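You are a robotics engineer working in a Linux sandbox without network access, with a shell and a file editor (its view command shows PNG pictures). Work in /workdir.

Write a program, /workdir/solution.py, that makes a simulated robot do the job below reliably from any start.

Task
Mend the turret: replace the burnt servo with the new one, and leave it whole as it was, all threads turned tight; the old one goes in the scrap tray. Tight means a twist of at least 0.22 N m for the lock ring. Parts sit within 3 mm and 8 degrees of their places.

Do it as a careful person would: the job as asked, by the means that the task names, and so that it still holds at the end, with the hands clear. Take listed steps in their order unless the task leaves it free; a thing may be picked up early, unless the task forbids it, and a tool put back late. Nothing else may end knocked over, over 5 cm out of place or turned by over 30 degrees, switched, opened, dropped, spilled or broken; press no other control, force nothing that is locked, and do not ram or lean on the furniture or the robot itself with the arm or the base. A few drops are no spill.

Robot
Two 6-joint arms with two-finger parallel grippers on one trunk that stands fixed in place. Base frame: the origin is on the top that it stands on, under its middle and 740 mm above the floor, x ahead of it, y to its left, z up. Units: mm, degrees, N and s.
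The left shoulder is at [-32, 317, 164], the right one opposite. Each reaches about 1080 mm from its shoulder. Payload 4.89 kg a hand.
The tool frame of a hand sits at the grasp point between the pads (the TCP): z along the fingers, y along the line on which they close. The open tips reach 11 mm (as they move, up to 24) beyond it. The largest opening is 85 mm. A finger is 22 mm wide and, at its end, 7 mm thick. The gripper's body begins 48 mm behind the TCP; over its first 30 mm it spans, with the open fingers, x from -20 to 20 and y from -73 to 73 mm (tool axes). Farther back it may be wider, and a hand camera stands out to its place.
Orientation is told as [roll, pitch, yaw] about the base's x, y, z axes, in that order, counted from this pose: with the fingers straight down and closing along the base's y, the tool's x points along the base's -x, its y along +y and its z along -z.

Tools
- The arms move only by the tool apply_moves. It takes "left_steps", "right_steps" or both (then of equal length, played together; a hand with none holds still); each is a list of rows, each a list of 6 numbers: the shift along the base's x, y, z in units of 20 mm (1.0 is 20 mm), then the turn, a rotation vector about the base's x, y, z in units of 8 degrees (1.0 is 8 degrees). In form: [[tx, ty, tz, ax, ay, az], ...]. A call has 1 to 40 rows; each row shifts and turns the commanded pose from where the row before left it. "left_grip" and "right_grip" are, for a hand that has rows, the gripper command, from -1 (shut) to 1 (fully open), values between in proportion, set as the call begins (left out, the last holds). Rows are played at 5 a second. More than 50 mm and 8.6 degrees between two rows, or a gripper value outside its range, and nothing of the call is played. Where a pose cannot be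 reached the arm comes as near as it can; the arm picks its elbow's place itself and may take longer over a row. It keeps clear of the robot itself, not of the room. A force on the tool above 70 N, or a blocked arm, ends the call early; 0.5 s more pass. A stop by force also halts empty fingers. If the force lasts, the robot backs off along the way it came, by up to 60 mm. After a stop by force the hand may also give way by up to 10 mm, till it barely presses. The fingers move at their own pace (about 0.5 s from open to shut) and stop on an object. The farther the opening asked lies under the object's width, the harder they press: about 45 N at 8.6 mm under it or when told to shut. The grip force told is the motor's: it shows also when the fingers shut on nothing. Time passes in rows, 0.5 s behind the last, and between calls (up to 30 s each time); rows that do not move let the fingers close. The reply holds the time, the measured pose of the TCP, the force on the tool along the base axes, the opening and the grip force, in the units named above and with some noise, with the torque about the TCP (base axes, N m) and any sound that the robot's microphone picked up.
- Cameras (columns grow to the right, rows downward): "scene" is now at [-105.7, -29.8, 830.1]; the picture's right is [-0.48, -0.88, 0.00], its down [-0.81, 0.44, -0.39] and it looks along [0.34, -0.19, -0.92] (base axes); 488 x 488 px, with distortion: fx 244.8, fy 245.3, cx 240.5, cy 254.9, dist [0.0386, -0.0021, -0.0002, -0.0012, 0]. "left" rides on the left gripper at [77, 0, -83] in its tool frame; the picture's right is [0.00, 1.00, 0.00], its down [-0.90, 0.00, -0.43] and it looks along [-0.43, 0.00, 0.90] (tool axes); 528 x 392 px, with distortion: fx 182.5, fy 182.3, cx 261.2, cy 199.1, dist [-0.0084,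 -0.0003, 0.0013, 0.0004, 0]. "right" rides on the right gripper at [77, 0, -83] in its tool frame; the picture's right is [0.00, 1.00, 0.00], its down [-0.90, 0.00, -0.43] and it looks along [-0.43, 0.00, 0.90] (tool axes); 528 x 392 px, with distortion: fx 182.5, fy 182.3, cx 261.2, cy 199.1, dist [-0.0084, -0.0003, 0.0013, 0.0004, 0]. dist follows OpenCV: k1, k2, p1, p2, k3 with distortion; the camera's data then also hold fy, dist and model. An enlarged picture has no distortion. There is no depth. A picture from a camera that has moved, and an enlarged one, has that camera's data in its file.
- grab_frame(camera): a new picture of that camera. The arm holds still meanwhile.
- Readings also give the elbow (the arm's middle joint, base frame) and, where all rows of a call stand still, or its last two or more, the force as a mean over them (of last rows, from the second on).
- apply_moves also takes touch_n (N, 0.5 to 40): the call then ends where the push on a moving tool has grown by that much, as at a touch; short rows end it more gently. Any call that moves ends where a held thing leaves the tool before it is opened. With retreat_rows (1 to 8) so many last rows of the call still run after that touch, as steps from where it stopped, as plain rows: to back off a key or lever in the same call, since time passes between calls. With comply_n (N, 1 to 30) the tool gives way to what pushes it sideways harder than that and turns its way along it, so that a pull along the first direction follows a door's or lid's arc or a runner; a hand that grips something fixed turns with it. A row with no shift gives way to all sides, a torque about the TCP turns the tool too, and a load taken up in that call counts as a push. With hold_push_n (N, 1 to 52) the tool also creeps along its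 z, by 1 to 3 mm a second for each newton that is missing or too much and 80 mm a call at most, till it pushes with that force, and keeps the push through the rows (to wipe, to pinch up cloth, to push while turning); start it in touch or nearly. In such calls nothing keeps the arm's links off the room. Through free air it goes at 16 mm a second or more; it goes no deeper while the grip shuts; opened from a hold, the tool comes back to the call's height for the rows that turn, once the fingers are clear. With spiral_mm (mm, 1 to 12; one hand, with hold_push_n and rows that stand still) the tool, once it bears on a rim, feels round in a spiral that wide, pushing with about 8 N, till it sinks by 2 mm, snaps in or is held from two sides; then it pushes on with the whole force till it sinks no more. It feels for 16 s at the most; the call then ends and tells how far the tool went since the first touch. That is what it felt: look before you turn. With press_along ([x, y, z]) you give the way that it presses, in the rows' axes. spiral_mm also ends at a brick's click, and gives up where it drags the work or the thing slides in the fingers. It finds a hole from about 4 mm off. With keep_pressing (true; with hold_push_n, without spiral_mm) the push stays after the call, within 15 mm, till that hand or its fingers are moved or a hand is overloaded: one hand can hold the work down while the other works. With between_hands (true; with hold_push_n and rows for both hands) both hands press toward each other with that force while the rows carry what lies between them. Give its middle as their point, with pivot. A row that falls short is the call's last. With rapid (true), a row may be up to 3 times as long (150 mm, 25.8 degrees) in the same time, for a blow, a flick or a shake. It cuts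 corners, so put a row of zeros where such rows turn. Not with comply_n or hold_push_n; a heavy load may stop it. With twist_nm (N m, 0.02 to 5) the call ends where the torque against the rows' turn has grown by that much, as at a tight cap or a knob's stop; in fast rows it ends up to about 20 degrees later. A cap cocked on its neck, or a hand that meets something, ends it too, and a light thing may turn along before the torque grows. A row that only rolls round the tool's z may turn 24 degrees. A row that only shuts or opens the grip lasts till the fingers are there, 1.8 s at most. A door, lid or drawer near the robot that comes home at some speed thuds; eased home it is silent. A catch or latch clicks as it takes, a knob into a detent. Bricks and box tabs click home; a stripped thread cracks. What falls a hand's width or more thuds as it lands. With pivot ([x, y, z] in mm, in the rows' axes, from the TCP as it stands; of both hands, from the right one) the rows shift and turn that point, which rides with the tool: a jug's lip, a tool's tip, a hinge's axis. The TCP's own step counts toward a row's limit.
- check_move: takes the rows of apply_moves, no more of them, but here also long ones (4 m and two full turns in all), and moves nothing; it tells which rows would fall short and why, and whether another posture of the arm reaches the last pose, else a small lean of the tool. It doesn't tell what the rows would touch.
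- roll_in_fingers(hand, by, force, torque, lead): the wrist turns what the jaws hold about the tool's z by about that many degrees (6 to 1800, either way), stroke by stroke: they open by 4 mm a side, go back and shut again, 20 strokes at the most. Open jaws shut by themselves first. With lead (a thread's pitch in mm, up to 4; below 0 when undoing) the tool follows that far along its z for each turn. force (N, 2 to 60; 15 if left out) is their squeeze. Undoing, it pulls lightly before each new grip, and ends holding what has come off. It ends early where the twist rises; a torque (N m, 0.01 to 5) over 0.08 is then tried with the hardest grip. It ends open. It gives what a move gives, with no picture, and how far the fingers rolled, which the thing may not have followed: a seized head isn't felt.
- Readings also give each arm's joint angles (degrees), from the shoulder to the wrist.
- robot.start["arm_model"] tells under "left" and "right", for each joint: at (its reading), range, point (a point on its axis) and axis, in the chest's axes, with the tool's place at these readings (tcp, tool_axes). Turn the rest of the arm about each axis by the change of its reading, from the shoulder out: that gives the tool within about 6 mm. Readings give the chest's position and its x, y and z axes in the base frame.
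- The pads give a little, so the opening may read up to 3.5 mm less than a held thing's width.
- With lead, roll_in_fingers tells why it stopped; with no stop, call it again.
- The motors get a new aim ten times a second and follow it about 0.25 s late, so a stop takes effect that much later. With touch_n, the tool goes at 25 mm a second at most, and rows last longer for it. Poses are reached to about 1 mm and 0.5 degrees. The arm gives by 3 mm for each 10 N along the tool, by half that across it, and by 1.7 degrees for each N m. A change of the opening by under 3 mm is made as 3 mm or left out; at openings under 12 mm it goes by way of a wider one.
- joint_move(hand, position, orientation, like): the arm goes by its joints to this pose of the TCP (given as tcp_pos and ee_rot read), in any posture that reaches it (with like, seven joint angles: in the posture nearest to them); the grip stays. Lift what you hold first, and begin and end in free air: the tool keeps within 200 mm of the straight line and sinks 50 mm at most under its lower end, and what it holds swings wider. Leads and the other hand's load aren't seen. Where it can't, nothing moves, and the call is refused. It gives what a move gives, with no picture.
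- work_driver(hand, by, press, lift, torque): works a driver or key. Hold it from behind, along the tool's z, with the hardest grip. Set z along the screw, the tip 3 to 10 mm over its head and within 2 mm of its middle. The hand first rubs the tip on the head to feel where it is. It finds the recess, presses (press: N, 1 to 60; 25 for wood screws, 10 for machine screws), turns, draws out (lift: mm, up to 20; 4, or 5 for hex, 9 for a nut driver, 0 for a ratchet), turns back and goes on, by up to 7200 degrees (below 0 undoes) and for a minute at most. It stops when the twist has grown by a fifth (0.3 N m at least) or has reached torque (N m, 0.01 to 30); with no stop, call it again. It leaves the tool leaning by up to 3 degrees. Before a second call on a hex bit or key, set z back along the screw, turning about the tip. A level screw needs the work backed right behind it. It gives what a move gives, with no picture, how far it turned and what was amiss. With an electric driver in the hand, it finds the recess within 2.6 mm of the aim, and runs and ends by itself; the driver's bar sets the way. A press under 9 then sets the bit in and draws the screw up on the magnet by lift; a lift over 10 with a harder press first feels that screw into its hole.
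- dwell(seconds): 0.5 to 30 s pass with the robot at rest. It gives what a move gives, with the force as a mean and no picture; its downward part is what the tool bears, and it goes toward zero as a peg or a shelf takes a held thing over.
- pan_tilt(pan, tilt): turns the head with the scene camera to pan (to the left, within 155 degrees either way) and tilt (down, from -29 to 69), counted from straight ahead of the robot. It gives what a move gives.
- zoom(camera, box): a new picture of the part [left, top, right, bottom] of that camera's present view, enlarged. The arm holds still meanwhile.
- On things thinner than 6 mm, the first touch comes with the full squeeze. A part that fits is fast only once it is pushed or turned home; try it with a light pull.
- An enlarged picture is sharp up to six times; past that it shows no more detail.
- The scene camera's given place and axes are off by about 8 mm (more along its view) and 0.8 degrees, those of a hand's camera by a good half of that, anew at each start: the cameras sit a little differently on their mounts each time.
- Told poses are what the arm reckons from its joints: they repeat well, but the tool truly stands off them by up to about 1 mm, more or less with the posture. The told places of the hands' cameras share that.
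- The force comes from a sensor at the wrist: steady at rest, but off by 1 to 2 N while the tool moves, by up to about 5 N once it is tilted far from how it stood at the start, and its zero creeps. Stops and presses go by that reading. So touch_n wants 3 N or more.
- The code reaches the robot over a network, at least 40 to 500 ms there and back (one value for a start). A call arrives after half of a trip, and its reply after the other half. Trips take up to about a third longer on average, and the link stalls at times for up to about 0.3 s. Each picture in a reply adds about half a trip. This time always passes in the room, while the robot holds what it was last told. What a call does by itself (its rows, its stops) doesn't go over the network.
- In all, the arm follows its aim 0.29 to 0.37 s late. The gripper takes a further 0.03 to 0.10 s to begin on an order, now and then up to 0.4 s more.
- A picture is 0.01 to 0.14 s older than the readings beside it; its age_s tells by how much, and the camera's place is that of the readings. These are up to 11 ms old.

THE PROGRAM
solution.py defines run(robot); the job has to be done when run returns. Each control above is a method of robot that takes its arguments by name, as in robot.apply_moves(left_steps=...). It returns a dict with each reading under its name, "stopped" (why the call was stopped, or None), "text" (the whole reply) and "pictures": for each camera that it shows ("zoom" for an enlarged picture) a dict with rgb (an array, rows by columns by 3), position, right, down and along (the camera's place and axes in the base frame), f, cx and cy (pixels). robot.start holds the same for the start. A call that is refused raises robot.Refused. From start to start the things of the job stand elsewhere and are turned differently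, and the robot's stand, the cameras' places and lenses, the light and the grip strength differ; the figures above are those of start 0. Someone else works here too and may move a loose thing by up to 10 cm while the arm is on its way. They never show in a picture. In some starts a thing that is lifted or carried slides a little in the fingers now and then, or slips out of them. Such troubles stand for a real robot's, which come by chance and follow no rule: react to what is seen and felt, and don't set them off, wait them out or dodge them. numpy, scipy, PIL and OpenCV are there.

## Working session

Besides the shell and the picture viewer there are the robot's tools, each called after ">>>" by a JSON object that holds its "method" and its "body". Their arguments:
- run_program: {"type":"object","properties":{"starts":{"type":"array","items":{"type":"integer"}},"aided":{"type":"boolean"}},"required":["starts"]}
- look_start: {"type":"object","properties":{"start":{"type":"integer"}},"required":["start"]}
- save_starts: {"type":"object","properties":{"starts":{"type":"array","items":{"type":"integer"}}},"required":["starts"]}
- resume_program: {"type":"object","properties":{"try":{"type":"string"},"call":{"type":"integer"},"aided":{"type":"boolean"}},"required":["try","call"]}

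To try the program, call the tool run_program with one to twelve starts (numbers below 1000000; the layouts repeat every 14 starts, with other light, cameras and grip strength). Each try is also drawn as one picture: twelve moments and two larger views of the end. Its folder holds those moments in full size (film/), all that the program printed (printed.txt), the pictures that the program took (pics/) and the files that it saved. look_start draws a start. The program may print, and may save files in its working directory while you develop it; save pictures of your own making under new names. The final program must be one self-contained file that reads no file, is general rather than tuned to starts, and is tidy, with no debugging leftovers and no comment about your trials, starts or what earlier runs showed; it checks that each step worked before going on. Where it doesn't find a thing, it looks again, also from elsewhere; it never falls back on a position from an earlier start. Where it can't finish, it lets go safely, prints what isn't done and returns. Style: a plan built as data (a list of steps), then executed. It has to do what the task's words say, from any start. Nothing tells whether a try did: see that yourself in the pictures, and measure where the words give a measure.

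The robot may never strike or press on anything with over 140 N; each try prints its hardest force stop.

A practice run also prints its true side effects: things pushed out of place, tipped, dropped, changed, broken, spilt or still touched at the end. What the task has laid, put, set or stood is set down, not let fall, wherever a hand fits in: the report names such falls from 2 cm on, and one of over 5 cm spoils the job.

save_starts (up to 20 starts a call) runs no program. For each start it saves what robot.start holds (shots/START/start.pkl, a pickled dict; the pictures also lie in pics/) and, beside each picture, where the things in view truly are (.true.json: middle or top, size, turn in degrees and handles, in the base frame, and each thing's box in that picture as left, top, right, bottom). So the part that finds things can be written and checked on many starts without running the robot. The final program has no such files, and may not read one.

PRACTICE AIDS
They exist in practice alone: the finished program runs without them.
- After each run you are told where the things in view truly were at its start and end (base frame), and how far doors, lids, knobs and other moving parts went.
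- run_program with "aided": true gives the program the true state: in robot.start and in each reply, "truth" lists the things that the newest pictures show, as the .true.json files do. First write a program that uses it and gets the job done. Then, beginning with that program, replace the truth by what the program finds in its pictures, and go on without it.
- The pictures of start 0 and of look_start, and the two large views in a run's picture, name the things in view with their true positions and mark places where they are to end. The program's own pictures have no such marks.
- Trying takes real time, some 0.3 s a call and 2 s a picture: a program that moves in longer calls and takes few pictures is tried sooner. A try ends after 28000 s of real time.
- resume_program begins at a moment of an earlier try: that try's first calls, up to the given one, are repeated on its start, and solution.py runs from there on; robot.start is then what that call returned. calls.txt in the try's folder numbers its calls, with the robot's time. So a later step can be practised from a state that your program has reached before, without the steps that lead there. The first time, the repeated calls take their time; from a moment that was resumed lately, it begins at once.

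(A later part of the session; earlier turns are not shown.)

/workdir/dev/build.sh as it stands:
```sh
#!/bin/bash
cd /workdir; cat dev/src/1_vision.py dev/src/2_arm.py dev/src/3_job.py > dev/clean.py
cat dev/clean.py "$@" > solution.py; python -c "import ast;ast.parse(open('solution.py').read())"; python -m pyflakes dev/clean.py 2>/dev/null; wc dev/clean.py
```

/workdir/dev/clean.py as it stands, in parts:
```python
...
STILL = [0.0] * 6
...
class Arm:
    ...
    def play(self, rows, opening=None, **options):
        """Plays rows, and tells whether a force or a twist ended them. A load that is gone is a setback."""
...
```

```bash
cd /workdir && f(){ awk '/take the head off/{p=1} p' runs/024_start$1/printed.txt | grep -v stroke | sed 's/np.float64//; s/array//' | cut -c1-150; }; echo ---10; f 10 | head -48; echo ---11;  f 11 | head -36; echo ---13; f 13 | head -62
```

```text
---10
   51 == take the head off
   54   spot [ 362.8 -305.3    0. ]
   58   sight #19 q[0.75] scanner head [ 234.6 -313.1   74.8] yaw -1 up [0. 0. 1.] err [-0.1 -0.  -0.2] tyaw -90.0 ttilt 0
   71  PICK #20 q[0.83, 0.89] scanner head [359.5   0. ] w 47.9 err [-0.2 -0.6  0.7] tyaw -90.0 ttilt 0
   78 !! DROP scanner head 1 of 7 tcp [ 307.5 -308.8  112.9] -> [358.0, -322.0, 17.0] yaw -102.0 tilt 90
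take the head off: the part slipped out of the fingers
   82   sight #22 q[0.29, 0.32] scanner head none at [ 354.8 -313.3   15. ]
   82   sight #23 q[0.29, 0.49] scanner head none at [ 238.8 -301.3   15. ]
   82   sight #24 q[0.2, 0.23] scanner head none at [ 346.8 -413.3   15. ]
   82   sight #25 q[0.0, 0.34] scanner head none at [634.8  10.7  15. ]
   99   sight #27 q[0.87] scanner head [ 357.6 -323.7   16.8] yaw -13 up [1. 0. 0.] err [-0.4 -1.7 -1.9] tyaw -102.0 ttilt 90
  102   sight #29 q[0.76] scanner head [ 357.9 -323.    16.9] yaw -13 up [1. 0. 0.] err [-0.1 -1.  -1.8] tyaw -102.0 ttilt 90
  102 == unscrew the lock ring
  106   spot [ 374.8 -169.3    0. ]
  208 !! DROP lock ring 9 of 10 tcp [ 375.1 -170.1  105.1] -> [363.0, -182.0, 7.0] yaw -119.0 tilt 0
unscrew the lock ring: the part slipped out of the fingers
  213   sight #32 q[0.97] lock ring [ 362.9 -182.9    7.8] yaw 1 up [0. 0. 1.] err [-0.1 -0.9  0.8] tyaw -119.0 ttilt 0
  218   sight #34 q[0.98] lock ring [ 364.1 -183.8    7.6] yaw 0 up [0. 0. 1.] err [ 1.1 -1.8  0.6] tyaw -119.0 ttilt 0
  218 == put the burnt servo in the scrap tray
  231  PICK #34 q[0.98] burnt servo [269.5   0. ] w 16.0 err [ 0.1 -0.3  0.5] tyaw -91.0 ttilt 0
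  239 !! DROP burnt servo 2 of 9 tcp [ 235.4 -207.6  111. ] -> [293.0, -232.0, 10.0] yaw 94.0 tilt 90
put the burnt servo in the scrap tray: the part slipped out of the fingers
  243   sight #36 q[0.37, 0.51] burnt servo none at [ 294.8 -217.3   15. ]
  243   sight #37 q[0.44, 0.76] burnt servo [ 196.2 -267.5   63.8] yaw -157 up [-1.  -0.1  0. ] err [-96.8 -35.5  53.8] tyaw 94.0 ttilt 90
  256   sight #39 q[0.7] burnt servo [ 293.2 -232.5    9.5] yaw 95 up [ 0. -1.  0.] err [ 0.2 -0.5 -0.5] tyaw 94.0 ttilt 90
  259   sight #41 q[0.89] burnt servo [ 293.3 -232.3    9.5] yaw 94 up [ 0. -1.  0.] err [ 0.3 -0.3 -0.5] tyaw 94.0 ttilt 90
  265   sight #42 q[0.75] burnt servo [ 293.1 -232.     8.3] yaw 94 up [ 0. -1.  0.] err [ 0.1  0.  -1.7] tyaw 94.0 ttilt 90
  277  PICK #43 q[0.63, 0.7] burnt servo [-86.1   0. ] w 43.7 err [0.1 0.5 0.1] tyaw 94.0 ttilt 90
  282   sight #44 q[0.73] scrap tray [ 233.4 -127.    11.5] yaw 54 up [0. 0. 1.] err [-1.6 -0.  -1.5] tyaw -126.0 ttilt 0
  293   sight #45 q[0.74] burnt servo [ 235.9 -130.5   11. ] yaw 142 up [ 0. -1.  0.] err [-0.1 -0.5 -1. ] tyaw 143.0 ttilt 90
  293 == put the new servo in
  300   sight #46 q[0.98] new servo [ 355.4 -415.4   22.8] yaw 10 up [0. 0. 1.] err [-0.6  0.6 -1.2] tyaw 10.0 ttilt 0
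  311  PICK #47 q[0.87, 0.81] new servo [368.9   0. ] w 16.0 err [-0.7 -0.   0. ] tyaw 10.0 ttilt 0
  314    STOP ["left joints allow a turn about the tool's z of: [210.0, -130.0]", 'stopped in row 5 (left hand): the held thing left the tool; the com
put the new servo in: the part slipped out of the fingers
  320   sight #49 q[0.49, 0.98] new servo [ 271.4 -399.3   16.8] yaw 179 up [ 0.5 -0.  -0.9] err [-0.6 -0.3 -2.2] tyaw -180.0 ttilt 149
  327   sight #51 q[0.4, 0.99] new servo [ 271.6 -400.7   14.3] yaw 180 up [ 0.5 -0.  -0.9] err [-0.4 -1.7 -4.7] tyaw -180.0 ttilt 149
  330   lane (([138.8, -49.3,   0. ]), (-88.45491400120734))
  337   sight #53 q[0.82] new servo [ 279.8 -398.9   19.2] yaw 180 up [1. 0. 0.] err [7.8 0.1 0.2] tyaw -180.0 ttilt 149
put the new servo in: the new servo lies otherwise than it did
  343   lane (([138.8, -49.3,   0. ]), (-88.45491400120734))
  350   sight #55 q[0.82] new servo [ 279.4 -398.7   19.1] yaw -180 up [1. 0. 0.] err [7.4 0.3 0.1] tyaw -180.0 ttilt 149
  364  PICK #56 q[0.54, 0.45] new servo [ -0.3 -12. ] w 16.0 err [ 9.  -0.6 -4.6] tyaw -180.0 ttilt 149
put the new servo in: the new servo found nothing to stand on
  379   spot [382.8 -81.3   0. ]
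  397   sight #58 q[0.77] new servo [380.  -82.   23.8] yaw 1 up [-1.  0.  0.] err [7.  0.  6.8] tyaw -180.0 ttilt 149
  403   sight #60 q[0.43, 0.89] new servo [376.1 -81.7  12.7] yaw 180 up [ 0.5 -0.  -0.9] err [ 3.1  0.3 -4.3] tyaw -180.0 ttilt 149
  407   lane (([138.8, -45.3,   0. ]), (-88.45491400120734))
---11
   54 == take the head off
   58   spot [ 413.  -255.2    0. ]
   64   sight #20 q[0.73] scanner head [ 285.2 -262.8   74.7] yaw -0 up [0. 0. 1.] err [ 0.5  0.2 -0.3] tyaw -90.0 ttilt 0
   74  PICK #21 q[0.84, 0.91] scanner head [359.7   0. ] w 48.1 err [-0.5 -0.  -0. ] tyaw -90.0 ttilt 0
   82 !! DROP scanner head 4 of 7 tcp [ 414.1 -255.   113.4] -> [357.0, -258.0, 19.0] yaw -90.0 tilt 0
take the head off: the part slipped out of the fingers
   87   sight #23 q[0.73] scanner head [ 348.4 -255.9   67.1] yaw 180 up [ 0. -1.  0.] err [-6.9  2.1 48.1] tyaw -90.0 ttilt 0
   95   sight #25 q[0.66, 0.91] scanner head [ 361.1 -260.5   13.7] yaw -1 up [ 0.1 -0.   1. ] err [ 2.4 -2.5 -5.5] tyaw -90.0 ttilt 0
  102   sight #27 q[0.74] scanner head [ 359.3 -258.8   17.2] yaw -0 up [0. 0. 1.] err [ 0.6 -0.8 -1.8] tyaw -90.0 ttilt 0
  108   spot [ 377.  -367.2    0. ]
  114   sight #29 q[0.72] scanner head [ 359.  -258.4   18.1] yaw -0 up [0. 0. 1.] err [ 0.3 -0.4 -0.9] tyaw -90.0 ttilt 0
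  125  PICK #30 q[0.85, 0.92] scanner head [359.9   0. ] w 48.1 err [0.2 0.1 0.3] tyaw -90.0 ttilt 1
  142   sight #31 q[0.87] scanner head [ 377.5 -367.2   18.8] yaw 1 up [0. 0. 1.] err [-0.2 -0.3 -0.2] tyaw -89.0 ttilt 0
  142 == unscrew the lock ring
  148   spot [ 413.  -255.2    0. ]
  250 !! DROP lock ring 6 of 10 tcp [ 400.1 -255.   105. ] -> [350.0, -255.0, 13.0] yaw -105.0 tilt 8
unscrew the lock ring: the part slipped out of the fingers
  255   sight #34 q[0.81] lock ring [ 350.  -255.6   11.1] yaw -3 up [0. 0. 1.] err [-0.  -0.6 -1.9] tyaw -105.0 ttilt 8
  262   sight #36 q[0.81] lock ring [ 349.8 -256.5   13.7] yaw 1 up [0. 0. 1.] err [-0.2 -1.5  0.7] tyaw -105.0 ttilt 8
  266   spot [ 397.  -123.2    0. ]
  272   sight #38 q[0.69, 0.82] lock ring [ 350.2 -255.2   13.6] yaw -1 up [-0.1  0.   1. ] err [ 0.2 -0.2  0.6] tyaw -105.0 ttilt 8
  284  PICK #39 q[0.88, 0.91] lock ring [330.   0.] w 57.7 err [-0.2  0.1 -0.3] tyaw -105.0 ttilt 8
  302   sight #40 q[0.94] lock ring [ 397.8 -122.8    7.2] yaw -2 up [0. 0. 1.] err [-0.2 -0.8  0.2] tyaw -76.0 ttilt 0
  302 == put the burnt servo in the scrap tray
  315  PICK #40 q[0.94] burnt servo [269.7   0. ] w 16.1 err [ 0.3 -0.2  0.5] tyaw -90.0 ttilt 0
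  323 !! DROP burnt servo 2 of 11 tcp [ 271.4 -182.6  111.6] -> [297.0, -165.0, 9.0] yaw 63.0 tilt 91
put the burnt servo in the scrap tray: the part slipped out of the fingers
  328   sight #42 q[0.8] burnt servo [ 296.1 -164.8    8.4] yaw 62 up [ 0. -1.  0.] err [-0.9  0.2 -0.6] tyaw 63.0 ttilt 91
  336   sight #44 q[0.77] burnt servo [ 296.  -166.1    9.5] yaw 63 up [ 0. -1.  0.] err [-1.  -1.1  0.5] tyaw 63.0 ttilt 91
  344   sight #45 q[0.7] burnt servo [ 296.1 -165.6    7.9] yaw 63 up [ 0. -1.  0.] err [-0.9 -0.6 -1.1] tyaw 63.0 ttilt 91
put the burnt servo in the scrap tray: the fingers do not get down beside the burnt servo
  353   sight #47 q[0.82] burnt servo [ 295.9 -164.7    9.2] yaw 62 up [ 0. -1.  0.] err [-1.1  0.3  0.2] tyaw 63.0 ttilt 91
  362   sight #49 q[0.72] burnt servo [ 296.3 -165.9    9.4] yaw 63 up [ 0. -1.  0.] err [-0.7 -0.9  0.4] tyaw 63.0 ttilt 91
  368   sight #50 q[0.83] burnt servo [ 296.1 -165.2   10.8] yaw 63 up [ 0. -1.  0.] err [-0.9 -0.2  1.8] tyaw 63.0 ttilt 91
put the burnt servo in the scrap tray: the fingers do not get down beside the burnt servo
  378   sight #52 q[0.83] burnt servo [ 296.4 -165.7    9.1] yaw 63 up [ 0. -1.  0.] err [-0.6 -0.7  0.1] tyaw 63.0 ttilt 91
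---13
   54 == take the head off
   58   spot [ 359.4 -305.     0. ]
   64   sight #20 q[0.74] scanner head [ 235.3 -312.9   74.4] yaw -0 up [0. 0. 1.] err [ 0.6  0.1 -0.6] tyaw -90.0 ttilt 0
   74  PICK #21 q[0.83, 0.88] scanner head [359.7   0. ] w 48.0 err [ 0.4 -0.4  0.2] tyaw -90.0 ttilt 0
   80 !! DROP scanner head 0 of 7 tcp [ 288.5 -309.6  112.3] -> [234.0, -313.0, 75.0] yaw -91.0 tilt 0
take the head off: the part slipped out of the fingers
   84   sight #23 q[0.66, 0.96] scanner head [ 235.5 -313.    74.4] yaw -1 up [ 0. -0.  1.] err [-0.2  0.1 -0.6] tyaw -91.0 ttilt 0
   93   sight #25 q[0.74] scanner head [ 235.8 -313.2   75.2] yaw -2 up [0. 0. 1.] err [ 0.1 -0.2  0.2] tyaw -91.0 ttilt 0
   98   spot [ 359.4 -305.     0. ]
  103   sight #27 q[0.76] scanner head [ 235.5 -313.    74.4] yaw -1 up [0. 0. 1.] err [-0.2  0.  -0.6] tyaw -91.0 ttilt 0
  115  PICK #28 q[0.83, 0.87] scanner head [358.4   0. ] w 48.0 err [-0.3  0.2  0.1] tyaw -91.0 ttilt 0
  130   sight #29 q[0.87] scanner head [ 359.7 -304.9   18.6] yaw -0 up [0. 0. 1.] err [ 0.   0.1 -0.4] tyaw -90.0 ttilt 0
  130 == unscrew the lock ring
  136   spot [ 327.4 -169.     0. ]
  233 !! DROP lock ring 4 of 10 tcp [ 299.3 -210.2  105.2] -> [268.0, -169.0, 7.0] yaw 94.0 tilt 180
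unscrew the lock ring: the part slipped out of the fingers
  238   sight #32 q[0.93] lock ring [ 268.2 -169.2    8.3] yaw -177 up [ 0.  0. -1.] err [ 0.2 -0.2  1.3] tyaw 94.0 ttilt 180
  244   sight #34 q[0.9] lock ring [ 269.7 -169.8    8.4] yaw -178 up [ 0.  0. -1.] err [ 1.7 -0.8  1.4] tyaw 94.0 ttilt 180
  244 == put the burnt servo in the scrap tray
  257  PICK #34 q[0.9] burnt servo [269.7   0. ] w 16.0 err [0.3 0.  0.5] tyaw -90.0 ttilt 0
  262   sight #35 q[0.88] scrap tray [ 189.6 -135.9   11.7] yaw 70 up [0. 0. 1.] err [-0.4  0.1 -1.3] tyaw -110.0 ttilt 0
  272   sight #36 q[0.99] burnt servo [ 193.3 -140.8   24.6] yaw -21 up [0. 0. 1.] err [ 0.3  0.2 -1.4] tyaw -21.0 ttilt 0
  272 == put the new servo in
  278   sight #37 q[0.97] new servo [ 235.5 -437.5   22.2] yaw 100 up [0. 0. 1.] err [ 0.5 -0.5 -1.8] tyaw 101.0 ttilt 0
  289  PICK #38 q[0.87, 0.8] new servo [-79.9   0. ] w 16.0 err [-0.1 -0.  -0.5] tyaw 101.0 ttilt 1
  301 !! DROP new servo 20 of 22 tcp [ 235.2 -304.8  109.5] -> [235.0, -317.0, 64.0] yaw -106.0 tilt 0
put the new servo in: the part slipped out of the fingers
  306   sight #40 q[0.59, 0.84] new servo [ 234.9 -315.8   62.3] yaw -106 up [-0. -0.  1.] err [-0.1  1.2 -1.7] tyaw -106.0 ttilt 0
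  315   sight #42 q[0.91] new servo [ 234.8 -315.8   67.3] yaw -106 up [0. 0. 1.] err [-0.2  1.2  3.3] tyaw -106.0 ttilt 0
  322   sight #43 q[0.91] new servo [ 234.8 -317.    65.3] yaw -106 up [0. 0. 1.] err [-0.2 -0.   1.3] tyaw -106.0 ttilt 0
  334  PICK #44 q[0.92, 0.86] new servo [73.8  0. ] w 16.0 err [-0.2  0.2 -0.1] tyaw -106.0 ttilt 0
  338   inhand #45 q[0.73, 0.7, 0.71] [ 0.6 -0.  26.5] err [ 0.7 -0.8  0.8] tyaw -91.0 ttilt 0
  351   inserted gap 0.1 [ 0.4 -0.6  0.1] [235.0, -305.0, 44.0]
  358  SEATED #47 q[0.91, 0.92, 0.91] [ 0.3  0.1 -0.4] err [0.7 0.1 0.1] tyaw -91.0 ttilt 0
  358 == screw the lock ring on tight
  365   lane (([339.4, -85. ,   0. ]), (-58.394866318933694))
  372   sight #49 q[0.84] lock ring [ 268.4 -168.8    8.5] yaw -178 up [ 0.  0. -1.] err [0.4 0.2 1.5] tyaw 94.0 ttilt 180
  383  PICK #50 q[0.83, 0.92] lock ring [0. 0.] w 58.8 err [ 0.4  0.2 -0.1] tyaw 94.0 ttilt 180
  392 !! DROP lock ring 1 of 6 tcp [ 315.6 -113.2   85.9] -> [280.0, -155.0, 7.0] yaw 96.0 tilt 180
screw the lock ring on tight: the part slipped out of the fingers
  397   sight #52 q[0.85] lock ring [ 279.6 -154.9    8.4] yaw 177 up [ 0.  0. -1.] err [-0.4  0.1  1.4] tyaw 96.0 ttilt 180
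  403   sight #54 q[0.91] lock ring [ 280.4 -155.8    8.3] yaw -173 up [ 0.  0. -1.] err [ 0.4 -0.8  1.3] tyaw 96.0 ttilt 180
  406   lane (([323.4, -57. ,   0. ]), (-58.394866318933694))
  414   sight #56 q[0.8] lock ring [ 279.7 -155.     8.4] yaw -179 up [ 0.  0. -1.] err [-0.3 -0.   1.4] tyaw 96.0 ttilt 180
  425  PICK #57 q[0.85, 0.92] lock ring [0. 0.] w 58.4 err [-0.3 -0.1  0.3] tyaw 96.0 ttilt 180
  441   sight #58 q[0.89] lock ring [323.4 -57.7   7.9] yaw -179 up [ 0.  0. -1.] err [-0.6  0.3  0.9] tyaw 96.0 ttilt 180
  446   sight #59 q[0.93] lock ring [324.4 -57.1   7.7] yaw -176 up [ 0.  0. -1.] err [0.4 0.9 0.7] tyaw 96.0 ttilt 180
  456  PICK #60 q[0.77, 0.9] lock ring [-58.4 -30. ] w 58.8 err [ 0.1 -0.2 -0.7] tyaw 97.0 ttilt 180
  472   sight #61 q[0.94] lock ring [353.1 -38.3  29. ] yaw 123 up [1. 0. 0.] err [ 0.1 -0.3 -1. ] tyaw 33.0 ttilt 90
  477   sight #62 q[0.87] lock ring [353.4 -37.9  29.3] yaw -57 up [1. 0. 0.] err [ 0.4  0.1 -0.7] tyaw 33.0 ttilt 90
screw the lock ring on tight: the lock ring lies otherwise than it did
  483   lane (([ 363.4, -125. ,    0. ]), (-58.394866318933694))
  490   sight #64 q[0.89] lock ring [353.6 -37.7  29.2] yaw 123 up [1. 0. 0.] err [ 0.6  0.3 -0.8] tyaw 33.0 ttilt 90
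screw the lock ring on tight: the lock ring lies otherwise than it did
  496   lane (([ 363.4, -125. ,    0. ]), (-58.394866318933694))
  502   sight #66 q[0.92] lock ring [353.7 -37.7  29. ] yaw -58 up [1. 0. 0.] err [ 0.7  0.3 -1. ] tyaw 33.0 ttilt 90
screw the lock ring on tight: the lock ring lies otherwise than it did
  508   lane (([ 363.4, -125. ,    0. ]), (-58.394866318933694))
  515   sight #68 q[0.91] lock ring [353.5 -38.   29.4] yaw -57 up [1. 0. 0.] err [ 0.5 -0.  -0.6] tyaw 33.0 ttilt 90
  526  PICK #69 q[0.94, 0.94] lock ring [302.5   0. ] w 58.8 err [ 0.4 -0.1 -0.6] tyaw 33.0 ttilt 90
  540   sight #70 q[1.0] lock ring [ 363.7 -121.8   28.9] yaw -0 up [1. 0. 0.] err [ 0.7  0.2 -1.1] tyaw 90.0 ttilt 90
  548   sight #71 q[0.96] lock ring [ 363.6 -121.9   29. ] yaw 0 up [1. 0. 0.] err [ 0.6  0.1 -1. ] tyaw 90.0 ttilt 90
```

```bash
cd /workdir && f(){ awk '/take the head off/{p=1} p' runs/024_start$1/printed.txt | sed 's/np.float64//; s/array//' | cut -c1-150; }; echo ---12; f 12 | head -62 | tail -36; echo ---2;  f 2 | grep -v stroke| head -40
```

```text
---12
put the new servo in: the part slipped out of the fingers
  295   sight #36 q[0.99] new servo [ 381.3 -306.3   22.5] yaw 112 up [0. 0. 1.] err [-0.7 -1.3 -1.5] tyaw 112.0 ttilt 0
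  302   sight #38 q[0.98] new servo [ 381.7 -306.4   22.6] yaw 112 up [0. 0. 1.] err [-0.3 -1.4 -1.4] tyaw 112.0 ttilt 0
  310   sight #39 q[0.98] new servo [ 381.2 -305.7   22.7] yaw 112 up [0. 0. 1.] err [-0.8 -0.7 -1.3] tyaw 112.0 ttilt 0
  321  PICK #40 q[0.91, 0.84] new servo [-67.7   0. ] w 16.1 err [-0.2 -0.7 -0.7] tyaw 112.0 ttilt 1
  330   inhand #41 q[0.76, 0.77, 0.77] [ 0.1 -0.2 26.4] err [-0.1 -0.2 -0.2] tyaw -90.0 ttilt 1
  344   inserted gap -0.5 [0.9 0.5 0.8] [285.0, -305.0, 45.0]
  353  SEATED #43 q[0.78, 0.79, 0.82] [ 0.5 -0.3  0.3] err [-0.3 -1.   0.8] tyaw -90.0 ttilt 0
  353 == screw the lock ring on tight
  360   sight #44 q[0.94] lock ring [ 363.  -221.3    9. ] yaw -2 up [0. 0. 1.] err [-1.  -1.3  1. ] tyaw -101.0 ttilt 3
  372  PICK #45 q[0.84, 0.73] lock ring [0. 0.] w 58.0 err [-1.  -0.9 -0.4] tyaw -101.0 ttilt 1
  382 !! DROP lock ring 2 of 10 tcp [ 323.  -263.   105.7] -> [370.0, -210.0, 8.0] yaw -81.0 tilt 2
screw the lock ring on tight: the part slipped out of the fingers
  387   sight #47 q[0.7, 0.72] lock ring [ 370.2 -210.8    7.3] yaw -2 up [0. 0. 1.] err [ 0.2 -0.8 -0.7] tyaw -81.0 ttilt 2
  395   sight #49 q[0.99] lock ring [ 369.5 -211.3    7.6] yaw 1 up [0. 0. 1.] err [-0.5 -1.3 -0.4] tyaw -81.0 ttilt 2
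  402   sight #50 q[0.92] lock ring [ 369.2 -210.3    8.7] yaw -2 up [0. 0. 1.] err [-0.8 -0.3  0.7] tyaw -81.0 ttilt 2
  414  PICK #51 q[0.85, 0.8] lock ring [300.   0.] w 58.0 err [-0.6 -0.2  1.1] tyaw -81.0 ttilt 2
  423   inhand #52 q[0.62, 0.63, 0.62] [-0.6 -0.  16.1] err [-0.3 -0.7 -0.4] tyaw 57.0 ttilt 3
  433   inserted gap 0.6 [-0.5 -0.2  0.8] [285.0, -305.0, 50.0]
  441   stroke False wrist -139.1 z 64.4 pull -4.5 twist 0.03 F [-0.2  4.2  4.2] [285.0, -305.0, 48.0]
  463   stroke False wrist -140.2 z 60.7 pull -4.2 twist 0.06 F [-0.8  1.3  4.6] [285.0, -305.0, 46.0]
  486   stroke False wrist -140.0 z 59.3 pull -4.6 twist 0.03 F [-0.1  4.2  4.4] [285.0, -305.0, 44.0]
  508   stroke True wrist -92.6 z 57.4 pull -1.2 twist -0.21 F [0.4 0.3 1.1] [285.0, -305.0, 43.0]
0.15 0.20 0.24 0.14 0.26 0.26 0.26 0.20 0.03 -0.01 0.03 0.04 0.06 0.40 0.89 
  553  SEATED #54 q[0.85, 0.85, 0.84] [-0.1 -0.2  0.2] err [-0.8 -0.8  0.3] tyaw 56.0 ttilt 0
  553 == put the head back on
  561   lane (([ 412.2, -113.7,    0. ]), (-60.83136219651965))
  571   sight #56 q[0.7, 0.98] scanner head [ 318.8 -126.    14.2] yaw 173 up [-0.1 -0.  -1. ] err [ 3.5 -1.2 -2.7] tyaw 84.0 ttilt 180
  587  PICK #57 q[0.78, 0.71] scanner head [354.1   0. ] w 48.0 err [ 3.4 -1.3 -1.1] tyaw 84.0 ttilt 180
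  596 !! DROP scanner head 4 of 7 tcp [ 412.6 -114.    71.7] -> [371.0, -117.0, 17.0] yaw 50.0 tilt 180
put the head back on: the part slipped out of the fingers
  602   sight #59 q[0.61, 0.78] scanner head [ 371.1 -117.8   17.4] yaw 141 up [ 0.  0. -1.] err [ 1.4 -1.9  0.4] tyaw 50.0 ttilt 180
  611   sight #61 q[0.88] scanner head [ 371.1 -119.6   17. ] yaw -40 up [ 0.  0. -1.] err [-1.2 -1.5 -0. ] tyaw 50.0 ttilt 180
  615   lane (([296.2, -65.7,   0. ]), (-48.83136219651965))
  624   sight #63 q[0.7] scanner head [ 371.7 -118.8   14.7] yaw -40 up [ 0.  0. -1.] err [-0.6 -0.7 -2.3] tyaw 50.0 ttilt 180
  637  PICK #64 q[0.71, 0.78] scanner head [-40.3   0. ] w 48.0 err [-0.7 -0.6 -1.1] tyaw 50.0 ttilt 180
---2
   46 == take the head off
   48   spot [ 362.6 -305.1    0. ]
   53   sight #20 q[0.74] scanner head [ 234.8 -312.9   74.4] yaw -0 up [0. 0. 1.] err [ 0.1  0.1 -0.6] tyaw -90.0 ttilt 0
   65  PICK #21 q[0.78, 0.9] scanner head [359.8   0. ] w 48.1 err [-1.1  0.2  0.3] tyaw -90.0 ttilt 0
   72 !! DROP scanner head 1 of 7 tcp [ 307.9 -309.1  111.7] -> [346.0, -355.0, 17.0] yaw 32.0 tilt 90
take the head off: the part slipped out of the fingers
   76   sight #23 q[0.36, 0.53] scanner head none at [ 342.6 -361.1   15. ]
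   76   sight #24 q[0.35, 0.55] scanner head none at [ 238.6 -297.1   15. ]
   76   sight #25 q[0.11, 0.59] scanner head none at [634.6  -1.1  15. ]
   86   sight #27 q[0.7, 0.83] scanner head [ 347.  -356.1   13.3] yaw -109 up [ 1.  -0.1 -0.1] err [ 1.  -1.  -5.4] tyaw 32.0 ttilt 90
   90   sight #29 q[0.74] scanner head [ 345.8 -355.1   16.9] yaw 121 up [1. 0. 0.] err [-0.2 -0.1 -1.8] tyaw 32.0 ttilt 90
   90 == unscrew the lock ring
   93   spot [ 146.6 -161.1    0. ]
  198   sight #31 q[0.96] lock ring [ 146.  -161.4    7.1] yaw -1 up [0. 0. 1.] err [-1.  -0.4  0.1] tyaw -125.0 ttilt 0
  198 == put the burnt servo in the scrap tray
  211  PICK #31 q[0.96] burnt servo [269.8   0. ] w 15.9 err [-0.8 -0.1  0.5] tyaw -90.0 ttilt 1
  219 !! DROP burnt servo 7 of 10 tcp [ 262.  -138.9  111.1] -> [285.0, -138.0, 26.0] yaw 88.0 tilt 0
put the burnt servo in the scrap tray: the part slipped out of the fingers
  223   sight #33 q[0.83] burnt servo [ 283.9 -138.4   22.6] yaw 88 up [0. 0. 1.] err [-1.1 -0.4 -3.4] tyaw 88.0 ttilt 0
  231   sight #35 q[0.9] burnt servo [ 285.5 -136.4   22.8] yaw 87 up [0. 0. 1.] err [ 0.5  1.6 -3.2] tyaw 88.0 ttilt 0
  231 == put the new servo in
  235   spot [ 406.6 -161.1    0. ]
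  240   sight #37 q[0.88] new servo [ 365.5 -400.    22.9] yaw 71 up [0. 0. 1.] err [-0.5 -1.  -1.1] tyaw 71.0 ttilt 0
  251  PICK #38 q[0.68, 0.5] new servo [256.8 -12. ] w 15.9 err [-0.5 -0.   0.5] tyaw 71.0 ttilt 0
  260 !! DROP new servo 14 of 14 tcp [ 403.5 -162.4   85.1] -> [408.0, -162.0, 22.0] yaw 179.0 tilt 0
put the new servo in: the part slipped out of the fingers
  264   sight #40 q[0.94] new servo [ 407.7 -162.5   21.8] yaw 180 up [0. 0. 1.] err [-0.3 -0.5 -0.2] tyaw 179.0 ttilt 0
  271   sight #43 q[0.92] new servo [ 407.8 -162.6   22.4] yaw 180 up [0. 0. 1.] err [-0.2 -0.6  0.4] tyaw 179.0 ttilt 0
  276   sight #44 q[0.99] new servo [ 408.1 -162.3   21.2] yaw 179 up [0. 0. 1.] err [ 0.1 -0.3 -0.8] tyaw 179.0 ttilt 0
  285  PICK #45 q[0.95, 0.9] new servo [-0.3  0. ] w 15.9 err [ 0.  -0.2 -0.5] tyaw 179.0 ttilt 0
  291   inhand #46 q[0.69, 0.69, 0.7] [ 0.1  0.2 27.1] err [-0.2 -0.  -0. ] tyaw -90.0 ttilt 1
  303   inserted gap -0.4 [-0.3  0.6  0.8] [235.0, -305.0, 45.0]
  309  SEATED #48 q[0.83, 0.83, 0.82] [ 0.3 -0.8  0.3] err [-0.  -0.9  0.8] tyaw -90.0 ttilt 0
  309 == screw the lock ring on tight
  319   sight #49 q[0.9] lock ring [ 146.8 -160.9    7.2] yaw -0 up [0. 0. 1.] err [-0.2  0.1  0.2] tyaw -125.0 ttilt 0
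  328  PICK #50 q[0.88, 0.9] lock ring [180.   0.] w 58.8 err [-0.3 -0.  -0.4] tyaw -125.0 ttilt 0
  340 !! DROP lock ring 22 of 33 tcp [ 213.9 -270.7  104.9] -> [194.0, -178.0, 7.0] yaw -41.0 tilt 180
screw the lock ring on tight: the part slipped out of the fingers
  344   sight #52 q[0.83] lock ring [ 193.8 -178.6    7.6] yaw 176 up [ 0.  0. -1.] err [-0.2 -0.6  0.6] tyaw -41.0 ttilt 180
  349   sight #54 q[0.83] lock ring [ 193.5 -177.8    7.8] yaw -177 up [ 0.  0. -1.] err [-0.5  0.2  0.8] tyaw -41.0 ttilt 180
```

```bash
cd /workdir && tail -42 runs/024_start12/calls.txt | tr '\n' ';'; cat > dev/probe.py <<'E'

def run(robot):
    np.set_printoptions(precision=1, suppress=True, linewidth=200)
    arm = Arm.__new__(Arm); arm.robot, arm.side, arm.reading = robot, 'left', dict(robot.start)
    arm.base = np.array([60., 420, 0]); arm.is_shut, arm.held_width = False, None
    print(robot.start['text'])
    arm.play([STILL]*2)
    print(arm.reading['text'])
    robot.grab_frame(camera='scene')
E
dev/build.sh dev/probe.py
```

```text
353 673.0 s check_move;354 676.4 s apply_moves;355 676.9 s zoom;356 678.5 s check_move;357 680.7 s apply_moves;358 683.8 s apply_moves;359 684.3 s grab_frame;360 686.7 s check_move;361 687.2 s check_move;362 687.7 s check_move;363 689.1 s check_move;364 689.5 s check_move;365 692.9 s apply_moves;366 693.3 s zoom;367 696.3 s apply_moves;368 698.4 s apply_moves;369 701.5 s apply_moves;370 702.8 s apply_moves;371 703.3 s zoom;372 705.7 s apply_moves;373 706.2 s check_move;374 708.6 s apply_moves;375 711.5 s apply_moves;376 713.6 s apply_moves;377 718.1 s apply_moves;378 720.1 s apply_moves;379 722.5 s apply_moves;380 722.9 s zoom;381 729.4 s apply_moves;382 730.8 s apply_moves;383 732.1 s apply_moves;384 733.5 s apply_moves;385 733.9 s check_move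;386 735.3 s apply_moves;387 736.6 s apply_moves;388 737.9 s apply_moves;389 739.3 s apply_moves;390 739.8 s check_move;391 741.2 s apply_moves;392 742.5 s apply_moves;393 743.9 s apply_moves;394 745.3 s apply_moves; 1258  7120 60423 dev/clean.py
```

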